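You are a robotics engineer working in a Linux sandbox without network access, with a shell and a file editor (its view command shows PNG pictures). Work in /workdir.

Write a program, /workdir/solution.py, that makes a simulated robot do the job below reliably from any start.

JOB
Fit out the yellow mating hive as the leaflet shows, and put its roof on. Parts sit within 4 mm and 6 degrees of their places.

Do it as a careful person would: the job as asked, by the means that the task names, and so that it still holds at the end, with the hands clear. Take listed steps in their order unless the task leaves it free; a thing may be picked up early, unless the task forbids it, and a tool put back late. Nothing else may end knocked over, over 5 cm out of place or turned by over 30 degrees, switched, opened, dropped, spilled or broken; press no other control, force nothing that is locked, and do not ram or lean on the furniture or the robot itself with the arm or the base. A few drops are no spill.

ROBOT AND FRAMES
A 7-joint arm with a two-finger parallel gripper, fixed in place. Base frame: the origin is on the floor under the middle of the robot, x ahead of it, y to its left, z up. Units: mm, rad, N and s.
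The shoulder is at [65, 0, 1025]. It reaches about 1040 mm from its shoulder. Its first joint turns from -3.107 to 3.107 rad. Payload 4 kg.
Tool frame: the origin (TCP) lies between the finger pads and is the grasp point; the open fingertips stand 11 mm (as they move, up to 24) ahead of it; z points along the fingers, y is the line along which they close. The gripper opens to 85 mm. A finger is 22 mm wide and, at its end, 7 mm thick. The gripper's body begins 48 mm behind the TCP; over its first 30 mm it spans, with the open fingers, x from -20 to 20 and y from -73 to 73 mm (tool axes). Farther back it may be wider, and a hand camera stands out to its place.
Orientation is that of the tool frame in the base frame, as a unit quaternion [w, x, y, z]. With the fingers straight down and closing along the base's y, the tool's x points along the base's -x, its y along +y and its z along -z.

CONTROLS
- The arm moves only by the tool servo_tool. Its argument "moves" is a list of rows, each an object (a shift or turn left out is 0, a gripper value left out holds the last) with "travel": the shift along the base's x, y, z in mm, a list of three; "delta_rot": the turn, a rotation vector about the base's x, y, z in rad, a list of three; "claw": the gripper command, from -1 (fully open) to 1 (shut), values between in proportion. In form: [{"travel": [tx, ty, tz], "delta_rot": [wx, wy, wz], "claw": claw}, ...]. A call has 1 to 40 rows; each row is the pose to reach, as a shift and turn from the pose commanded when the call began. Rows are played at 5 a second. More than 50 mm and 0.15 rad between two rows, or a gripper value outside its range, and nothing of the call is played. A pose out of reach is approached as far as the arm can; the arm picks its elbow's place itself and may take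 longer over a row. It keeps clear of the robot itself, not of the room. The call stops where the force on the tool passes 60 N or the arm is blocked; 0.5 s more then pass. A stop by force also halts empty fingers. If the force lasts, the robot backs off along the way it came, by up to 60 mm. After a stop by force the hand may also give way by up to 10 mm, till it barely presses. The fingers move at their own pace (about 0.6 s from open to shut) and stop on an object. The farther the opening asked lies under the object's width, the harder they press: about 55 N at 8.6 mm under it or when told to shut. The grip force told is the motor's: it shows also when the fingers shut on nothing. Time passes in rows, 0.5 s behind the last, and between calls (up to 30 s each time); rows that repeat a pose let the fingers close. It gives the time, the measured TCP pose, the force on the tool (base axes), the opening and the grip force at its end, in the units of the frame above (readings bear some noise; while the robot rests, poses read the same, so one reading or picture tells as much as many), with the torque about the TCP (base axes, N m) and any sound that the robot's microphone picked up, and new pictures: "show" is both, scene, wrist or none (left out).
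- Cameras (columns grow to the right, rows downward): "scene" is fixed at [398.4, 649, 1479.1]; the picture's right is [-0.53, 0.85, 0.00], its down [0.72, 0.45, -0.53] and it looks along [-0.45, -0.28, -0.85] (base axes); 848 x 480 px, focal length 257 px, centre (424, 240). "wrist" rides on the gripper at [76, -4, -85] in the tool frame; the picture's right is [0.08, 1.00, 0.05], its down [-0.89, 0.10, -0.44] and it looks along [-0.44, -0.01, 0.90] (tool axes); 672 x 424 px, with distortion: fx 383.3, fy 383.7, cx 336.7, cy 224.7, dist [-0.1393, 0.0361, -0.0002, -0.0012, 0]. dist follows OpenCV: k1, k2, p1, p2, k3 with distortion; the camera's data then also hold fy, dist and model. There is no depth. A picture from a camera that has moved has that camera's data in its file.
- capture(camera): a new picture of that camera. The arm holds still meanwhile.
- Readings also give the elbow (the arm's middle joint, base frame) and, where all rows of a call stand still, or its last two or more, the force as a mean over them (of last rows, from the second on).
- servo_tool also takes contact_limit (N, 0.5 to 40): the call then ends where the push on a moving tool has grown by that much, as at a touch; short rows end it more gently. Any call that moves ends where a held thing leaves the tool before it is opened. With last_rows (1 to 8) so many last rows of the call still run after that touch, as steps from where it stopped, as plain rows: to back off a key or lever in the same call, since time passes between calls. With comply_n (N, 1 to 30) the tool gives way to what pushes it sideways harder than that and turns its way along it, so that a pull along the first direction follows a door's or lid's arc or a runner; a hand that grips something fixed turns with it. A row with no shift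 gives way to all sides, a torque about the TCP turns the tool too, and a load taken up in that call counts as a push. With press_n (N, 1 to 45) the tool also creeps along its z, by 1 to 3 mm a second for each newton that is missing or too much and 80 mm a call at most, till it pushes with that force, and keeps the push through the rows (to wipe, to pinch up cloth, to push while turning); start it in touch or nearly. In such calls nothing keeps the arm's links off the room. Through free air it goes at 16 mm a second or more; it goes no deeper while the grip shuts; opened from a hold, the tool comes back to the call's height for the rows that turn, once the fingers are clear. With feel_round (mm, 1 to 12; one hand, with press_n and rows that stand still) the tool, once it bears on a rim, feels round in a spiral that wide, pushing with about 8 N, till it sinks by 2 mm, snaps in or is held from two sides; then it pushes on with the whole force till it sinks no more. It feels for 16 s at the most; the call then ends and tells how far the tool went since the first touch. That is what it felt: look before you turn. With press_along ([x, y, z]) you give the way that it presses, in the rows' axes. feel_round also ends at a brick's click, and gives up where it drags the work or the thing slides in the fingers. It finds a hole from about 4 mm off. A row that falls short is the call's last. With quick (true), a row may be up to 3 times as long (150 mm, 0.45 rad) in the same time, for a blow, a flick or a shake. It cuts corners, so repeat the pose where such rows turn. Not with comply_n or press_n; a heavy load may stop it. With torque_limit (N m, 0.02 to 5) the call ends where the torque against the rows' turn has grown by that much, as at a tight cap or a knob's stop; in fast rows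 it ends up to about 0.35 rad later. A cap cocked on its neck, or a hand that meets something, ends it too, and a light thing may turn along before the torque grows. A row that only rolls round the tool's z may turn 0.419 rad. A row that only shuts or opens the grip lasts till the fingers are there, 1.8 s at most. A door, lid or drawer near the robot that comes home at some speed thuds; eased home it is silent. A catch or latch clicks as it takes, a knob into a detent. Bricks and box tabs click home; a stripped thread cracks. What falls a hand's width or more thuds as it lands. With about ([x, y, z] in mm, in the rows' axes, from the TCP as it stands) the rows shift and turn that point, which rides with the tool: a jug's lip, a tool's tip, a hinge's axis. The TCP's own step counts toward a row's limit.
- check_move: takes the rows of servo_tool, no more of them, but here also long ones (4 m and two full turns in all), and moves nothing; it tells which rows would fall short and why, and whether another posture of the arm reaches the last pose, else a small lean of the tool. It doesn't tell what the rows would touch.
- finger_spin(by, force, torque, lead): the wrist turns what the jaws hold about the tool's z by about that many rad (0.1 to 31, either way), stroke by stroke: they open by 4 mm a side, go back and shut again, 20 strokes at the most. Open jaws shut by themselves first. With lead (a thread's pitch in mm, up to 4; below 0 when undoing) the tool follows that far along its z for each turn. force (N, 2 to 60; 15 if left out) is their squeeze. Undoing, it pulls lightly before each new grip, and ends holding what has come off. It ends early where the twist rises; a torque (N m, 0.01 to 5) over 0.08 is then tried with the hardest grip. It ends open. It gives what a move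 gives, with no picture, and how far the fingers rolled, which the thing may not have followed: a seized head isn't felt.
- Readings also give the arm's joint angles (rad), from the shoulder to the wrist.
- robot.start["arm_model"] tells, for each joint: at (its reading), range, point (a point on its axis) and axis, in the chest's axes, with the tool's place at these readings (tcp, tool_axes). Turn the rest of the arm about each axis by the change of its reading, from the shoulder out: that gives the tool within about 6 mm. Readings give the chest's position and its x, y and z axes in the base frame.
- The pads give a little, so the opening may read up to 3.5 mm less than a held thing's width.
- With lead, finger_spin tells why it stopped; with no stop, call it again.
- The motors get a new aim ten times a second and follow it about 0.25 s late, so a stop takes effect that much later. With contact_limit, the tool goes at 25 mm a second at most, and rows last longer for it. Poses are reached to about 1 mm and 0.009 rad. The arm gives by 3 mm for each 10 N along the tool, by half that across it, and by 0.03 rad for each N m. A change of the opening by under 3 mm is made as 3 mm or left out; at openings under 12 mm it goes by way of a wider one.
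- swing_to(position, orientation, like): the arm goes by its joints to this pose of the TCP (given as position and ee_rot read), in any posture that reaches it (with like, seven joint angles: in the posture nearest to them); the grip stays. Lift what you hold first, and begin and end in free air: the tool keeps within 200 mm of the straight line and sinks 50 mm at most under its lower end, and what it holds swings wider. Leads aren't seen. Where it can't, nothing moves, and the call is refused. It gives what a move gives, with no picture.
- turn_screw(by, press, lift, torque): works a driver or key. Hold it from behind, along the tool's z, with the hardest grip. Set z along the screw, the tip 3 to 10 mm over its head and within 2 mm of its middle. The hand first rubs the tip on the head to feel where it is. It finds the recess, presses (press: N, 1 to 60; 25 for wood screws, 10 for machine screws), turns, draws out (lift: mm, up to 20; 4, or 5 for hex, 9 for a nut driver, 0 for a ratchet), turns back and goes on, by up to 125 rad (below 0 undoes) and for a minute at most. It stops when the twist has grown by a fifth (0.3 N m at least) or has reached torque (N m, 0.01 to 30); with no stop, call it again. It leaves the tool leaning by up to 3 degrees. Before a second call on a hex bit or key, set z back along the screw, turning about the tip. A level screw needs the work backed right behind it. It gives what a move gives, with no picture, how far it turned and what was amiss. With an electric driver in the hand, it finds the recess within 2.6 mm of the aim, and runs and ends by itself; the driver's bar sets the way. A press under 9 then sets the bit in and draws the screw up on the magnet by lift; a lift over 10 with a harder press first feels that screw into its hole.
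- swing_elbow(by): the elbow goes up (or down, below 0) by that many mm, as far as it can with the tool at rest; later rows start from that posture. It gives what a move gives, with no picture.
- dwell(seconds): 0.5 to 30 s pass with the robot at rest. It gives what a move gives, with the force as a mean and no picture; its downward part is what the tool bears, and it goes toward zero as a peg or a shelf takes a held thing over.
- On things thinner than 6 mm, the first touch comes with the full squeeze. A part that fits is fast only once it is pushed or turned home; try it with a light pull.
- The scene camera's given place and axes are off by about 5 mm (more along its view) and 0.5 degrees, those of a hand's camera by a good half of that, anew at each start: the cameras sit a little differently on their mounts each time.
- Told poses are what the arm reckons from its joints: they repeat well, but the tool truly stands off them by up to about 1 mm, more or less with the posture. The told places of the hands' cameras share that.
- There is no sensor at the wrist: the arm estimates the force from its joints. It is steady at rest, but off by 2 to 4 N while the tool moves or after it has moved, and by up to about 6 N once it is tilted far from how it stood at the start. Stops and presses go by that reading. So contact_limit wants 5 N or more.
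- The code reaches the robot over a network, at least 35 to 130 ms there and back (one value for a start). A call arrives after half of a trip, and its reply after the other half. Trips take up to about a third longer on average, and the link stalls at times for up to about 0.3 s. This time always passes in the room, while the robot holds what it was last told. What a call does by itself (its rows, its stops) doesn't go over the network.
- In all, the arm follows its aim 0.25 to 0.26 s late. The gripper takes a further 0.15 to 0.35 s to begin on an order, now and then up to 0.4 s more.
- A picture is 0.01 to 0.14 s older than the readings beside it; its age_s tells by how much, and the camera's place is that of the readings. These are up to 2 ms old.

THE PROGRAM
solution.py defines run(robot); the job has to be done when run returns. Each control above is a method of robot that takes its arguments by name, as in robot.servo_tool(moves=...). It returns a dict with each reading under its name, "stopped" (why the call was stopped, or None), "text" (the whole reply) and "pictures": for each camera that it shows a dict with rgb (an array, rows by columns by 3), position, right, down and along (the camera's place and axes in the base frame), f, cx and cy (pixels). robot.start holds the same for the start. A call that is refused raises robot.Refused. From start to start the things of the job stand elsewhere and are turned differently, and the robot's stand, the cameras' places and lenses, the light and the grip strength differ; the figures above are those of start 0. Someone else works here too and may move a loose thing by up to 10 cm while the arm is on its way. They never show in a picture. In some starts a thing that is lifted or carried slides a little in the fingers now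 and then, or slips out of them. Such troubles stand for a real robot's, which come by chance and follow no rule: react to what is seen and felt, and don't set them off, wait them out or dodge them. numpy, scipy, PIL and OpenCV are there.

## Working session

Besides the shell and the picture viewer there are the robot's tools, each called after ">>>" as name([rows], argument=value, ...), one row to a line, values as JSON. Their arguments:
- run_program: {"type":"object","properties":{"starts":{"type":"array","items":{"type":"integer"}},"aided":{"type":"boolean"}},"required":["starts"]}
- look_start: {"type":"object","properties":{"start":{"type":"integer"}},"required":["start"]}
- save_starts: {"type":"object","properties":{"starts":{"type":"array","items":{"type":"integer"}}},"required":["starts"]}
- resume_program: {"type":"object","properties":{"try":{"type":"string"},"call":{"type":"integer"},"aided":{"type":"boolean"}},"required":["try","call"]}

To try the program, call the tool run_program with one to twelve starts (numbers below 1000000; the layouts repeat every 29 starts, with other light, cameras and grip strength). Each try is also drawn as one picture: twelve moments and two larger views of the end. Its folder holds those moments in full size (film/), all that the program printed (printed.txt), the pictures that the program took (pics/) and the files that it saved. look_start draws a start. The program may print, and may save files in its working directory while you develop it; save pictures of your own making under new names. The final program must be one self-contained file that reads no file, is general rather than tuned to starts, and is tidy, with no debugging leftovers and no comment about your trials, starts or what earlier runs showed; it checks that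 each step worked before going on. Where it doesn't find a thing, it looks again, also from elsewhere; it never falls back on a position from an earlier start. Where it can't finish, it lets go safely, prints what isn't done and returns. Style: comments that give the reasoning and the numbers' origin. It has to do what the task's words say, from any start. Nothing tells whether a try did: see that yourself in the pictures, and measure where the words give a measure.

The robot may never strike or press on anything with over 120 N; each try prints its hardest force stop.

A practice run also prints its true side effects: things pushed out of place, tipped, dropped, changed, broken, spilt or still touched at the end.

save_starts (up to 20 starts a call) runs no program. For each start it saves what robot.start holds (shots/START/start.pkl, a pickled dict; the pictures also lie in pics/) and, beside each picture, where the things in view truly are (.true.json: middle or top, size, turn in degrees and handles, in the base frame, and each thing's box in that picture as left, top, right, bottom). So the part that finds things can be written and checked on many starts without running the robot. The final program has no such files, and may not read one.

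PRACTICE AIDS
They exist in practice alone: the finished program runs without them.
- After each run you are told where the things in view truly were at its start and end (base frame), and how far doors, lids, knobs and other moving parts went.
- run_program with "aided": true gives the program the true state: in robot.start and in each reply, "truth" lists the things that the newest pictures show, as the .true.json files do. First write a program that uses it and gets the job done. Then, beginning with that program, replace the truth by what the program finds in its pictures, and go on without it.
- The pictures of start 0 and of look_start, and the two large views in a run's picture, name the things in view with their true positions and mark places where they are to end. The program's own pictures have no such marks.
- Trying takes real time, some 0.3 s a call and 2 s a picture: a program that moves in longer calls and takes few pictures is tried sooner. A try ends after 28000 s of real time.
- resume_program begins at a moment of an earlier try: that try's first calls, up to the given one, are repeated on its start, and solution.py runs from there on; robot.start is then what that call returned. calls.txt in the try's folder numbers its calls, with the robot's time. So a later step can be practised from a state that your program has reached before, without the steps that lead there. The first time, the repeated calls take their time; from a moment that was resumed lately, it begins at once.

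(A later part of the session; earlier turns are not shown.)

```bash
cd /workdir && cat build.sh && cat src/a_head.py src/b_shapes.py src/c_sight.py
```

```text
#!/bin/sh
cd /workdir
if [ "$1" = clean ]; then cat src/*.py > solution.py; else cat src/*.py dev/wrap.py $1 > solution.py; fi
python -c "import ast;ast.parse(open('/workdir/solution.py').read())"
"""Fits out the mating hive in the leaflet's order: queen excluder, feeder, three frames,
entrance slide, crown board, roof.

Every thing is known as a union of boxes, and is located by fitting the edges of that shape to
the pictures. The same fits calibrate the cameras. Grips are chosen by checking candidates
against a model of the arm and the hand. Units are mm, rad, N and s; a pose is a 4 x 4 matrix.
"""
import contextlib
import copy
import functools
import heapq
import itertools
from collections import namedtuple

import cv2
import numpy as np
from scipy.spatial.transform import Rotation

X, Y, Z = np.eye(3)


# ------------------------------------------------------------------------------------ poses

def unit(v):
    return v / np.maximum(np.linalg.norm(v, axis=-1, keepdims=True), 1e-9)


def wrap(angle):
    return (angle + np.pi) % (2 * np.pi) - np.pi


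def pose(place=(0, 0, 0), axes=np.eye(3)):
    T = np.eye(4)
    T[:3, :3], T[:3, 3] = axes, place
    return T


def turn(vector, about=(0, 0, 0)):
    """The pose that turns by a rotation vector about a point."""
    R = cv2.Rodrigues(np.asarray(vector, float))[0]
    return pose(about - R @ about, R)


def swing(a, b):
    """The least rotation vector that takes the direction a to the direction b."""
    return unit(np.cross(a, b)) * np.arccos(np.clip(unit(a) @ unit(b), -1, 1))


def inverse(T):
    return pose(-T[:3, :3].T @ T[:3, 3], T[:3, :3].T)


def apply(T, points):
    return np.asarray(points, float) @ T[:3, :3].T + T[:3, 3]


def difference(A, B):
    """Shift and rotation vector, in base axes, that lead from pose A to pose B."""
    return B[:3, 3] - A[:3, 3], Rotation.from_matrix(B[:3, :3] @ A[:3, :3].T).as_rotvec()


def moved(T, shift=(0, 0, 0), rotation=(0, 0, 0)):
    return pose(T[:3, 3] + shift, turn(rotation)[:3, :3] @ T[:3, :3])


def waypoints(A, B, count):
    """Evenly spaced poses that lead from A to B."""
    shift, rotation = difference(A, B)
    return [moved(A, share * shift, share * rotation) for share in np.arange(1, count + 1) / count]


def standing(place, yaw):
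    return moved(pose(place), rotation=yaw * Z)


def yaw_of(T):
    return np.arctan2(T[1, 0], T[0, 0])


def level(angle):
    return np.array([np.cos(angle), np.sin(angle), 0])


def square(axes):
    """The nearest true rotation."""
    U, _, V = np.linalg.svd(axes)
    return U @ V


# ----------------------------------------------------------------------------------- shapes

class Shape:
    """A union of boxes, each given as (x span, y span, z span[, material])."""

    def __init__(self, boxes):
        spans = np.sort(np.array([box[:3] for box in boxes], float), axis=2)
        self.lo, self.hi = spans[..., 0], spans[..., 1]
        self.material = np.array([box[3] if len(box) > 3 else 0 for box in boxes])
        self.corners = np.array([c for box in spans for c in itertools.product(*box)])
        self.middle = (self.lo.min(0) + self.hi.max(0)) / 2
        self.radius = np.linalg.norm(self.corners - self.middle, axis=1).max()

    def hides(self, eye, points):
        """Which of the points lie behind the shape, seen from the eye."""
        rays = points - eye
        rays = np.where(abs(rays) < 1e-9, 1e-9, rays)[:, None]
        a, b = (self.lo - eye) / rays, (self.hi - eye) / rays
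        enter, leave = np.minimum(a, b).max(2), np.maximum(a, b).min(2)
        return ((0 < enter) & (enter < np.minimum(leave, 1))).any(1)


class Model(Shape):
    """A shape with points, some 5 mm apart, on those edges that can show in a picture."""

    def __init__(self, boxes, least=1):
        super().__init__(boxes)
        samples = {}
        for (lo, hi), a, i, j in itertools.product(zip(self.lo, self.hi), range(3), (0, 1), (0, 1)):
            along, u, v = np.roll(np.eye(3), -a, axis=0)
            start = lo + (hi - lo) * (i * u + j * v)
            u, v = u * (2 * i - 1), v * (2 * j - 1)
            quarters = np.array([-u - v, u - v, u + v, v - u])
            count = max(int((hi[a] - lo[a]) / 5) + 1, least)
            for step in (np.arange(count) + 0.5) / count:
                point = start + step * (hi - lo) * along
                probes = (point + 0.05 * quarters)[:, None]
                inside = ((probes > self.lo) & (probes < self.hi)).all(2)
                filled = inside.any(1)
                flush = filled.sum() == 2 and np.ptp(self.material[inside.argmax(1)][filled]) == 0
                if not (flush or filled.all()):
                    samples[tuple(point.round(1))] = (
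                        point, along, u, v, unit(quarters[~filled].sum(0)), filled.sum() == 1)
        # u and v are the normals of the two faces that meet at the edge.
        self.points, self.along, self.u, self.v, self.out, self.convex = map(
            np.array, zip(*samples.values()))
        self.points -= 0.35 * self.out * self.convex[:, None]     # outer edges are a little blunt

    def aspects(self):
        """For a 9 x 9 x 9 grid of directions, how well each edge point shows from there."""
        def weights(side):
            silhouette = (self.u @ side) * (self.v @ side) < 0
            return ~self.hides(self.middle + 350 * side, self.points + 0.75 * self.out) * (0.5 + 0.5 * silhouette)

        return np.reshape([weights(unit(np.array(cell) - 3.99)) for cell in np.ndindex(9, 9, 9)], (9, 9, 9, -1))

    def scaled(self, size):
        twin = copy.copy(self)
        for name in ('lo', 'hi', 'corners', 'middle', 'radius', 'points'):
            setattr(twin, name, getattr(self, name) * size)
        return twin


class Thing:
    """A shape at a pose."""

    def __init__(self, kind, shape, T, found=True):
        self.kind, self.shape, self.T = kind, shape, T
        self.holder = None      # the thing in which it has been set
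        self.found = found      # else the pose is no more than a guess

    def at(self, T):
        return Thing(self.kind, self.shape, T)

    @property
    def middle(self):
        return apply(self.T, self.shape.middle)

    @property
    def heights(self):
        return apply(self.T, self.shape.corners)[:, 2]

    def hides(self, eye, points):
        back = inverse(self.T)
        return self.shape.hides(apply(back, eye), apply(back, points))

    def gap(self, other):
        """A lower bound of the distance to another thing, by separating axes; below 0 they overlap."""
        a, b = self.shape, other.shape
        rough = np.linalg.norm(self.middle - other.middle) - a.radius - b.radius
        if rough > 40:
            return rough
        T = inverse(self.T) @ other.T
        axes = np.vstack([np.eye(3), T[:3, :3].T, np.cross(np.eye(3)[:, None], T[:3, :3].T).reshape(9, 3)])
        axes = unit(axes[np.linalg.norm(axes, axis=1) > 1e-3]).T
        apart = abs(((a.lo + a.hi) / 2 @ axes)[:, None] - apply(T, (b.lo + b.hi) / 2) @ axes)
        reach = ((a.hi - a.lo) @ abs(axes))[:, None] + (b.hi - b.lo) @ abs(T[:3, :3].T @ axes)
        return (apart - reach / 2).max(2).min()


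def span(half, middle=0):
    return middle - half, middle + half


# The kit's measures were taken from close pictures, and are given for its largest size. All of
# it comes at one common size between 0.92 and 1, which the program measures. Each origin lies
# in the middle of the thing's underside. The hive's x points to the feeder's end, and its
# entrance is on the side of -y.
RIM, LEDGE, NOTCH, FLOOR = 116, 110, 100, 10          # heights in the hive
NOTCHES, GROOVE, ENTRANCE = (-80, -40, 0), 28, -40    # places along the hive
WALL, GUIDE_GAP, GUIDE_TOP = 69.6, 4.6, 45            # the outer wall and the slide's guides
SLOT_FLOOR, SLOT_TOP, SHORT_SLOT = 6, 28, -70         # the slotted block
SIDES = (-1, 1)


def hive_boxes():
    boxes = [(span(112), span(WALL), (0, FLOOR)),
             (span(40, ENTRANCE), (-WALL, -WALL - 30), (0, FLOOR))]
    ends = [-100] + [x + s * 12 for x in NOTCHES for s in SIDES] + [100]
    lip = -WALL - GUIDE_GAP
    for s in SIDES:
        lining = (s * 57.5, s * 65.5)
        boxes += [((s * 108, s * 112), span(WALL), (FLOOR, RIM)),
                  (span(108), (s * 65.5, s * WALL), (FLOOR, RIM)),
                  ((s * 100, s * 108), span(65.5), (FLOOR, LEDGE), 1),
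                  (span(100), lining, (FLOOR, NOTCH), 1),
                  (span(2.4, ENTRANCE + s * 25.8), (-WALL, lip), (FLOOR, GUIDE_TOP), 2),
                  (span(5.1, ENTRANCE + s * 23.1), (lip, lip - 3.3), (FLOOR, GUIDE_TOP), 2)]
        boxes += [(ends[i:i + 2], lining, (NOTCH, LEDGE), 1) for i in (0, 2, 4, 6)]
        boxes += [(span(2.5, GROOVE + k * 5), (s * 51.5, s * 57.5), (FLOOR, 92), 2) for k in SIDES]
    return boxes


def stand_boxes():
    boxes = [(span(85), span(69.5), (0, 8))]
    for s in SIDES:
        rail = (s * 57.5, s * 69.5)
        boxes += [(span(7, k * 78), rail, (8, 86)) for k in SIDES] + [(span(85), rail, (86, 99))]
        boxes += [(x, rail, (99, 104)) for x in ((-85, -68), (-42, -13), (13, 42), (68, 85))]
    return boxes


MODELS = {
    'hive': Model(hive_boxes()),
    'stand': Model(stand_boxes()),
    'block': Model([(span(40), span(105), (0, SLOT_FLOOR))]
                   + [(span(6.2, s * 7.95), (-19.5, 104.5), (SLOT_FLOOR, SLOT_TOP)) for s in SIDES]
                   + [(span(30), span(6.2, SHORT_SLOT + s * 7.95), (SLOT_FLOOR, SLOT_TOP))
                      for s in SIDES]),
    'excluder': Model([(span(1.5), span(56), (0, 97))], least=5),      # held, it shows edge on
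    'feeder': Model([(span(29), span(55), (0, 27)), (span(26), span(6), (27, 92))]
                    + [(span(1.5, s * 27.5), span(55), (27, 70)) for s in SIDES]
                    + [(span(26), span(1.5, s * 53.5), (27, 70)) for s in SIDES]),
    'frame': Model([(span(11), span(64.5), (78, 88)), (span(8), span(53), (0, 5)),
                    (span(1), span(47), (5, 78), 1)]
                   + [(span(8), span(3, s * 50), (5, 78)) for s in SIDES]),
    'slide': Model([(span(22), span(1.5), (0, 84)), (span(8), (-17.8, -1.5), (67, 83))]),
    'crown board': Model([(span(106.5), span(64), (0, 5)), (span(40), span(9), (5, 19), 1)]),
    'roof': Model([(span(119), span(76.5), (27, 34)), (span(122), span(79.5), (34, 35)), (span(60), span(11), (35, 53))]
                  + [(span(2, s * 117), span(76.5), (0, 27)) for s in SIDES]
                  + [(span(115), span(2, s * 74.5), (0, 27)) for s in SIDES]),
}

PAD, PAD_THICK, PAD_LONG, WIDEST = 11, 7, 38, 85      # a finger pad (half width), the opening


def tip_ahead(opening):
    """How far the fingertips stand ahead of the TCP: they swing on 57 mm links, from the given
    11 mm when open to 24 mm when shut."""
    return min(24.0, np.sqrt(57 ** 2 - (opening / 2 - 5) ** 2) - 32)


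@functools.lru_cache(None)
def hand_shape(opening, lens, pads=True):
    """The hand in the tool's frame: given measures, and beyond them what the scene camera shows."""
    tip, half = tip_ahead(opening), opening / 2
    boxes = [(span(14.5), span(max(half + 31, 66)), (-92, tip - 62)),     # outer finger links
             (span(20), span(max(half + 8, 30)), (-92, tip - 62)),         # inner ones
             (span(27), span(38), (-90, -78)),                             # the round, tapering body
             (span(39), span(26), (-125, -90)), (span(31), span(41), (-125, -90)),
             (span(46), span(46), (-350, -125)),
             ((-62, -39), span(18), (-130, -80)),                          # plug
             (span(48), (46, 84), (-200, -130)),                           # sensor housing
             ((39, lens[0] + 26), span(17, lens[1]), (-135, lens[2] - 12)),
             (span(20, lens[0]), span(17, lens[1]), (lens[2] - 12, lens[2] + 6))]   # camera
    for s in SIDES:
        boxes += [(span(wide), (s * max(half - inward, 0), s * (half + out)), (tip - 62, tip - back))
                  for wide, inward, out, back in ((20, 15, 0, 52), (20, 0, 21, PAD_LONG), (14.5, 0, 34, PAD_LONG))]
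        if pads:
            boxes += [(span(PAD), (s * half, s * (half + PAD_THICK)), (tip - PAD_LONG, tip)),
                      (span(8), (s * half, s * (half + 13)), (tip - PAD_LONG, tip - 5.5))]     # its backing
    return Shape(boxes)



# ---------------------------------------------------------------- fitting shapes to pictures

# The two strongly coloured parts: two colour ratios (as logarithms) that mark them; the least that
# these reach from afar and from close by, where grazing sight pales the excluder; and what an edge
# still counts without a change of colour, as a bench may be as red as the slide.
HUES = {'excluder': (((-1, 1, 0), (0, 1, -1)), 0.08, -0.2, 0),
        'slide': (((1, -1, 0), (1, 0, -1)), 0.3, 0.3, 0.6)}


def logarithm(light):
    """In logarithms an edge has the same contrast in light and shade. The offset quiets the grain."""
    return np.log(np.maximum(light, 0) + 25)


class View:
    """A picture of the hand's camera, with what may hide something in it: the hand with its
    load as they stood then, and the things."""

    def __init__(self, picture, hand, things):
        self.hand, self.things = hand, things
        axes = square(np.column_stack([picture['right'], picture['down'], picture['along']]))
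        self.T = self.told = pose(picture['position'], axes)
        self.focus = np.array([picture['f'], picture.get('fy', picture['f'])])
        self.centre = np.array([picture['cx'], picture['cy']]) - 0.5    # to pixel middles
        self.distortion = picture.get('dist', np.zeros(5))
        self.image = cv2.GaussianBlur(np.float32(picture['rgb']), (0, 0), 0.6)

    def project(self, points):
        p = apply(inverse(self.T), points)
        x, y = np.moveaxis(p[..., :2] / np.maximum(p[..., 2:], 1), -1, 0)
        k1, k2, p1, p2, k3 = self.distortion
        r = np.minimum(x * x + y * y, 3.5)       # the polynomial holds only within the picture
        k = 1 + r * (k1 + r * (k2 + r * k3)) + 2 * np.clip(p1 * y + p2 * x, -0.02, 0.02)
        return np.stack([x * k + p2 * r, y * k + p1 * r], -1) * self.focus + self.centre

    def sees(self, points, things):
        pixels = self.project(points)
        seen = ((pixels > 4) & (pixels < np.array(self.image.shape[1::-1]) - 5)).all(1)
        seen &= (points - self.T[:3, 3]) @ self.T[:3, 2] > 20
        for thing in things:
            if seen.any():
                seen[seen] = ~thing.hides(self.T[:3, 3], points[seen])
        return seen

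    def light(self, pixels):
        return cv2.remap(self.image, np.float32(pixels), None, cv2.INTER_CUBIC,
                         borderMode=cv2.BORDER_REPLICATE)


class Outline:
    """Those edge points of a thing that show in a view, and what the picture holds across them."""

    def __init__(self, view, thing):
        self.view, self.thing = view, thing
        shape = thing.shape
        others = [other for other in view.hand + view.things if other.found and other.shape is not shape]
        points = apply(thing.T, shape.points + 0.75 * shape.out)
        # Other things are given some slack, as the poses of things in touch may overlap a little.
        self.seen = view.sees(points, [thing]) & view.sees(points + 4 * unit(view.T[:3, 3] - points), others)
        rays = apply(inverse(thing.T), view.T[:3, 3]) - shape.points
        silhouette = shape.convex & ((rays * shape.u).sum(1) * (rays * shape.v).sum(1) < 0)
        self.weight = np.where(silhouette, 1, 0.5)[self.seen]     # creases show by shading only
        if thing.kind in HUES:
            beyond = shape.points + 0.75 * shape.out - 0.5 * rays
            self.contour = (silhouette & ~shape.hides(shape.points[0] + rays[0], beyond))[self.seen]
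            self.weight *= np.where(self.contour, 1, 0.5)
        # A point counts by the pixels that it stands for, so edges seen end on count little.
        self.distance = np.linalg.norm(rays[self.seen], axis=1)
        pixels = 5 * view.focus[0] * np.linalg.norm(np.cross(shape.along, rays)[self.seen], axis=1) / self.distance ** 2
        self.weight *= np.minimum(pixels / 4, np.sqrt(pixels / 4))

    def project(self):
        """Brings the pixels up to date, and the gain: pixels across the edge for 1 mm of shift."""
        shape, T = self.thing.shape, self.thing.T
        self.points = apply(T, shape.points[self.seen])
        self.pixels = self.view.project(self.points)
        slopes = (self.view.project(self.points[:, None] + 0.1 * np.eye(3)) - self.pixels[:, None]) * 10
        self.tangent = unit(np.einsum('ni,nij->nj', shape.along[self.seen] @ T[:3, :3].T, slopes))
        self.normal = self.tangent[:, ::-1] * (-1, 1)
        self.gain = np.einsum('nij,nj->ni', slopes, self.normal)
        return self

    def leverage(self, frame):
        """Pixels across the edge for a shift along, and a turn about, each axis of a frame."""
        torque = np.cross(self.points - frame[:3, 3], self.gain)
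        return np.hstack([self.gain @ frame[:3, :3], torque @ frame[:3, :3]])

    def peaks(self, reach):
        """In half pixels from -reach to reach across each edge point: how clear an edge the
        picture has there (0 to 1), and its exact offset."""
        steps = np.arange(-reach - 2, reach + 2.1, 0.5)
        across = self.pixels[:, None] + steps[:, None] * self.normal[:, None]
        light = sum(self.view.light(across + s * self.tangent[:, None]) for s in (-1.5, 0, 1.5)) / 3
        change = np.linalg.norm(light[:, 4:-2] - light[:, 2:-4], axis=2)
        a, b, c = change[:, :-2], change[:, 1:-1], change[:, 2:]
        colours = logarithm(light)
        contrast = ((colours[:, 5:-3] - colours[:, 3:-5]) ** 2).sum(2)
        # Grain and wood texture stay under 0.05 a pixel; real edges lie at 0.1 to 0.6.
        clear = ((b > a) & (b >= c)) * contrast / (contrast + 0.07 ** 2)
        if self.thing.kind in HUES:
            # The part's colour has to end at its contour, and to go on across its other edges.
            ratios, afar, close, plain = HUES[self.thing.kind]
            hue = ((colours + 0.3 * (light > 249)) @ np.float32(ratios).T).min(2)    # allows for overexposure
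            outward = (self.thing.shape.out[self.seen] @ self.thing.T[:3, :3].T * self.gain).sum(1) > 0
            inner, outer = np.where(outward[:, None], (hue[:, :-8], hue[:, 8:]), (hue[:, 8:], hue[:, :-8]))
            fall = (inner - outer) / np.maximum(inner, 0.3)
            clear *= inner > np.where(self.distance[:, None] < 220, close, afar)
            clear *= np.clip(np.where(self.contour[:, None], 4 * fall, 2 - 3 * abs(fall)), plain, 1)
        return clear, steps[4:-4] + np.clip(0.25 * (a - c) / np.minimum(a - 2 * b + c, -1e-9), -0.5, 0.5)

    def match(self, reach):
        """For each edge point the weight and the offset of the likeliest edge in the picture."""
        clear, offset = self.project().peaks(reach)
        best = np.arange(len(clear)), (clear * np.exp(-1.4 * (offset / reach) ** 2)).argmax(1)
        return clear[best] * self.weight, offset[best]


def outlines(views, thing):
    return [line for line in (Outline(view, thing) for view in views) if len(line.weight) > 5]


def nudged(T, frame, step):
    """The pose after a shift and a turn (six numbers) in the axes of a frame."""
    T = frame @ moved(pose(), step[:3], step[3:]) @ inverse(frame) @ T
    return pose(T[:3, 3], square(T[:3, :3]))      # rounding errors would multiply from fit to fit


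def robust_step(A, offset, weight, gone, spread, reach):
    """Least squares that discount stray edges. The unknowns have gone that far from their first
    guess, and are expected within spread of it."""
    step = np.zeros(len(spread))
    for _ in range(5):
        trust = weight / (1 + (4 * (offset - A @ step) / reach) ** 2) ** 2
        step = np.linalg.solve(A.T * trust @ A + np.diag(spread ** -2.0),
                               A.T @ (trust * offset) - gone / spread ** 2)
    return step


def search(lines, frame, spread):
    """The step within spread that lays most edge points on edges. A random search that narrows
    down, as least squares alone would settle on a neighbouring parallel edge."""
    A = np.vstack([line.project().leverage(frame) for line in lines]) * spread
    lengths = np.linalg.norm(A, axis=1)
    telling = np.flatnonzero(lengths > 0.1 * lengths.max())
    travel = np.sqrt((lengths[telling] ** 2).mean())
    reach = int(min(2.2 * travel, 70)) + 3
    clear = np.vstack([line.peaks(reach)[0] * line.weight[:, None] for line in lines])
    random = np.random.default_rng(0)
    some = random.permutation(telling)[:300]
    A, clear = np.float32(2 * A[some]), np.float32(clear[some])
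    starts = np.arange(len(A)) * clear.shape[1]
    steps = np.vstack([np.zeros(6), random.uniform(-1, 1, (2000, 6))])
    for width in 0.3 * 0.6 ** np.arange(6):
        blurred = cv2.GaussianBlur(clear, (0, 1), max(1.6, 0.8 * width * travel)).ravel()
        columns = np.clip(np.float32(steps) @ A.T + 2 * reach + 0.5, 0, 4 * reach).astype(int)
        score = blurred[starts + columns].sum(1) * (1 - 0.01 * (steps ** 2).sum(1))     # ties go to short steps
        best = steps[np.argsort(-score)[:30]]
        steps = np.vstack([best, np.repeat(best, 25, 0) + width * random.normal(size=(750, 6))])
        steps = np.clip(steps, -1.2, 1.2)
    return best[0] * spread


def support(lines):
    """The share of the edge points that have an edge of the picture within about a pixel. It is
    taken for the worst of the thing's axes, as a shift along some edges leaves those in place."""
    if not lines:
        return 0
    clear, offset = np.hstack([line.match(2) for line in lines])
    found, weight = clear * np.exp(-0.5 * offset ** 2), np.hstack([line.weight for line in lines])
    overall = found.sum() / (weight.sum() + 8)      # a few points alone prove nothing
    telling = np.vstack([unit(line.gain @ line.thing.T[:3, :3]) ** 2 for line in lines])
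    return min(overall, ((found @ telling + 4 * overall) / (weight @ telling + 4)).min())


def fit(thing, views, spread, frame=None):
    """Moves the thing to where the views show it, and gives the support. spread tells how far
    it may be off, along and about the axes of frame (else the base's, at its middle)."""
    frame = pose(thing.middle) if frame is None else frame
    spread = np.array(spread, float)
    lines = outlines(views, thing)
    if not lines:
        return 0
    gone = search(lines, frame, spread)
    thing.T = nudged(thing.T, frame, gone)
    lines = outlines(views, thing)
    for reach in (4, 3, 2) if lines else ():
        weight, offset = np.hstack([line.match(reach) for line in lines])
        A = np.vstack([line.leverage(frame) for line in lines])
        weight /= 1 + (0.5 * A[:, :3]) ** 2 @ np.ones(3)      # from close by the model's own errors count
        step = robust_step(A, offset, weight, gone, spread / 2, reach)
        thing.T, gone = nudged(thing.T, frame, step), gone + step
    return support(lines)


def shows(view, thing):
    """The support that a view gives a thing within 2 mm of its pose."""
    before = thing.T
    rating = fit(thing, [view], (2, 2, 2, 0.01, 0.01, 0.01))
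    thing.T = before
    return rating


def best_fit(thing, views, trials, frame):
    """Fits a thing from several first guesses, and keeps the best supported pose. Each trial is
    a pose, the spreads of the fits that follow one another, and the support that it forfeits
    for being less likely."""
    rated = []
    for thing.T, spreads, doubt in trials:
        rated.append(([fit(thing, views, spread, frame) for spread in spreads][-1] - doubt, thing.T))
    thing.T = max(rated, key=lambda pair: pair[0])[1]


def looked_up(table, *index):
    """The entries nearest to fractional indices."""
    return table.take(np.ravel_multi_index([np.int32(i + 0.5) for i in index], table.shape, 'clip'))


class Clues:
    """The edges in a view that the known things do not account for, prepared for rating many
    poses of a shape at once. Only places within 300 mm of a point on the bench are considered."""

    def __init__(self, view, known, around):
        self.view, self.corner = view, around - (310, 310, 10)
        gx, gy = (cv2.Sobel(logarithm(view.image), -1, axis, 1 - axis) / 8 for axis in (1, 0))
        edges = cv2.Canny(np.int16(1000 * gx), np.int16(1000 * gy), 45, 100, L2gradient=True)
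        for line in (line for thing in known if thing.kind in MODELS for line in outlines([view], thing)):
            half = line.project().tangent * 3 * view.focus[0] / line.distance[:, None]
            strokes = np.stack([line.pixels - half, line.pixels + half], 1)
            cv2.polylines(edges, np.int32(strokes + 0.5), False, 0, 3)
        # For each of twelve directions, the distance to the nearest edge that runs about that way.
        doubled = np.stack([gy * gy - gx * gx, -2 * gx * gy, gx * gx + gy * gy], 3).sum(2)
        doubled = cv2.GaussianBlur(doubled, (0, 0), 1.5) * edges[..., None]
        self.distances = np.array([
            cv2.distanceTransform(np.uint8(doubled @ (np.cos(a), np.sin(a), -0.8) <= 0), cv2.DIST_L2, 3)
            for a in np.arange(12) * np.pi / 6])
        layers = self.corner + 10 + 10 * np.indices((61, 61, 25)).T.reshape(25, -1, 3)
        self.in_sight = np.pad(np.reshape([view.sees(layer, view.hand + known) for layer in layers], (25, 61, 61)).T, 1)

    def rate(self, shape, some, poses, slack):
        """For each pose, how well some of the shape's edge points lie within slack mm of the clues."""
        view, R = self.view, poses[:, :3, :3]
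        points = shape.points[some] @ R.transpose(0, 2, 1) + poses[:, None, :3, 3]
        pixels = view.project(points)
        across, down = (view.project(points + shape.along[some] @ R.transpose(0, 2, 1)) - pixels).T
        scale = view.focus[0] / np.linalg.norm(view.T[:3, 3] - points, axis=2).T
        side = unit(((view.T[:3, 3] - poses[:, None, :3, 3]) @ R)[:, 0] - shape.middle)
        weight = (looked_up(shape.aspects, *(4 + 4 * side.T), some[:, None])
                  * looked_up(self.in_sight, *(points - self.corner).T / 10)
                  * np.minimum(np.hypot(across, down) / scale, 1))
        direction = np.round(np.arctan2(down, across) * 12 / np.pi) % 12
        off = looked_up(self.distances, direction, *pixels.T[::-1]) / (scale * slack)
        return (weight * (np.maximum(1 - off ** 2, 0) - 0.25)).mean(0)     # chance gives about a quarter


def likely_poses(shape, clues, around, random):
    """Poses in which a fallen shape may lie near a point on the bench. Many random ones are rated,
    and the best of them are varied again and again, by less each time."""
    count, quarter_turns = 150000, Rotation.create_group('O')
    edge_points = np.flatnonzero(shape.convex)
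    centre = shape.points[edge_points].mean(0)

    def toppled(share, count):
        return Rotation.from_rotvec(random.choice(quarter_turns.as_rotvec(), count) * (random.random((count, 1)) < share))

    # It mostly lies roughly on one of its sides, and as often on the bench as on other things.
    turns = (Rotation.from_rotvec(random.normal(size=(count, 3)) * random.uniform(0, 0.7, (count, 1)))
             * Rotation.from_rotvec(random.uniform(0, 2 * np.pi, (count, 1)) * Z) * toppled(0.6, count))
    places = around + random.normal(size=(count, 3)) * random.uniform(30, 130, (count, 1)) * (1, 1, 0)
    places[:, 2] += np.maximum(random.uniform(-RIM, RIM, count), 0) - (turns.inv().apply(Z) @ (shape.corners - centre).T).min(1)
    for slack, points, keep in ((16, 40, 2000), (12, 48, 800), (9, 64, 400), (7, 64, 200), (5, 96, 100),
                                (4, 96, 50), (3, 128, 25), (3, 128, 10)):
        poses = np.tile(pose(), (len(places), 1, 1))
        poses[:, :3, :3], poses[:, :3, 3] = turns.as_matrix(), places - turns.apply(centre)
        some = edge_points[np.linspace(0, len(edge_points) - 1, points).astype(int)]
        rating = np.hstack([sum(clue.rate(shape, some, batch, slack) for clue in clues)
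                            for batch in np.array_split(poses, len(poses) // 400)])
        rating -= (poses[:, 2, :3] @ shape.corners.T).min(1) + poses[:, 2, 3] < around[2] - slack
        # Of poses that are much alike only one goes on, so that rivals stay in the race.
        order = np.argsort(-rating)
        likeness = np.int32(np.hstack([places / 25, 2 * poses[:, :3, 2], 2 * abs(poses[:, :3, 0])]))
        best = order[np.sort(np.unique(likeness[order], axis=0, return_index=True)[1])[:keep]]
        parents = np.resize(best, 2000 * slack)
        shifts, tilts = random.normal(0, slack / 2, (2, len(parents), 3))
        places = np.vstack([places[best], places[parents] + shifts])
        turns = Rotation.concatenate([turns[best], Rotation.from_rotvec(1.5 * tilts / shape.radius) * turns[parents]
                                      * toppled(0.2, len(parents))])
    return poses[best]
```

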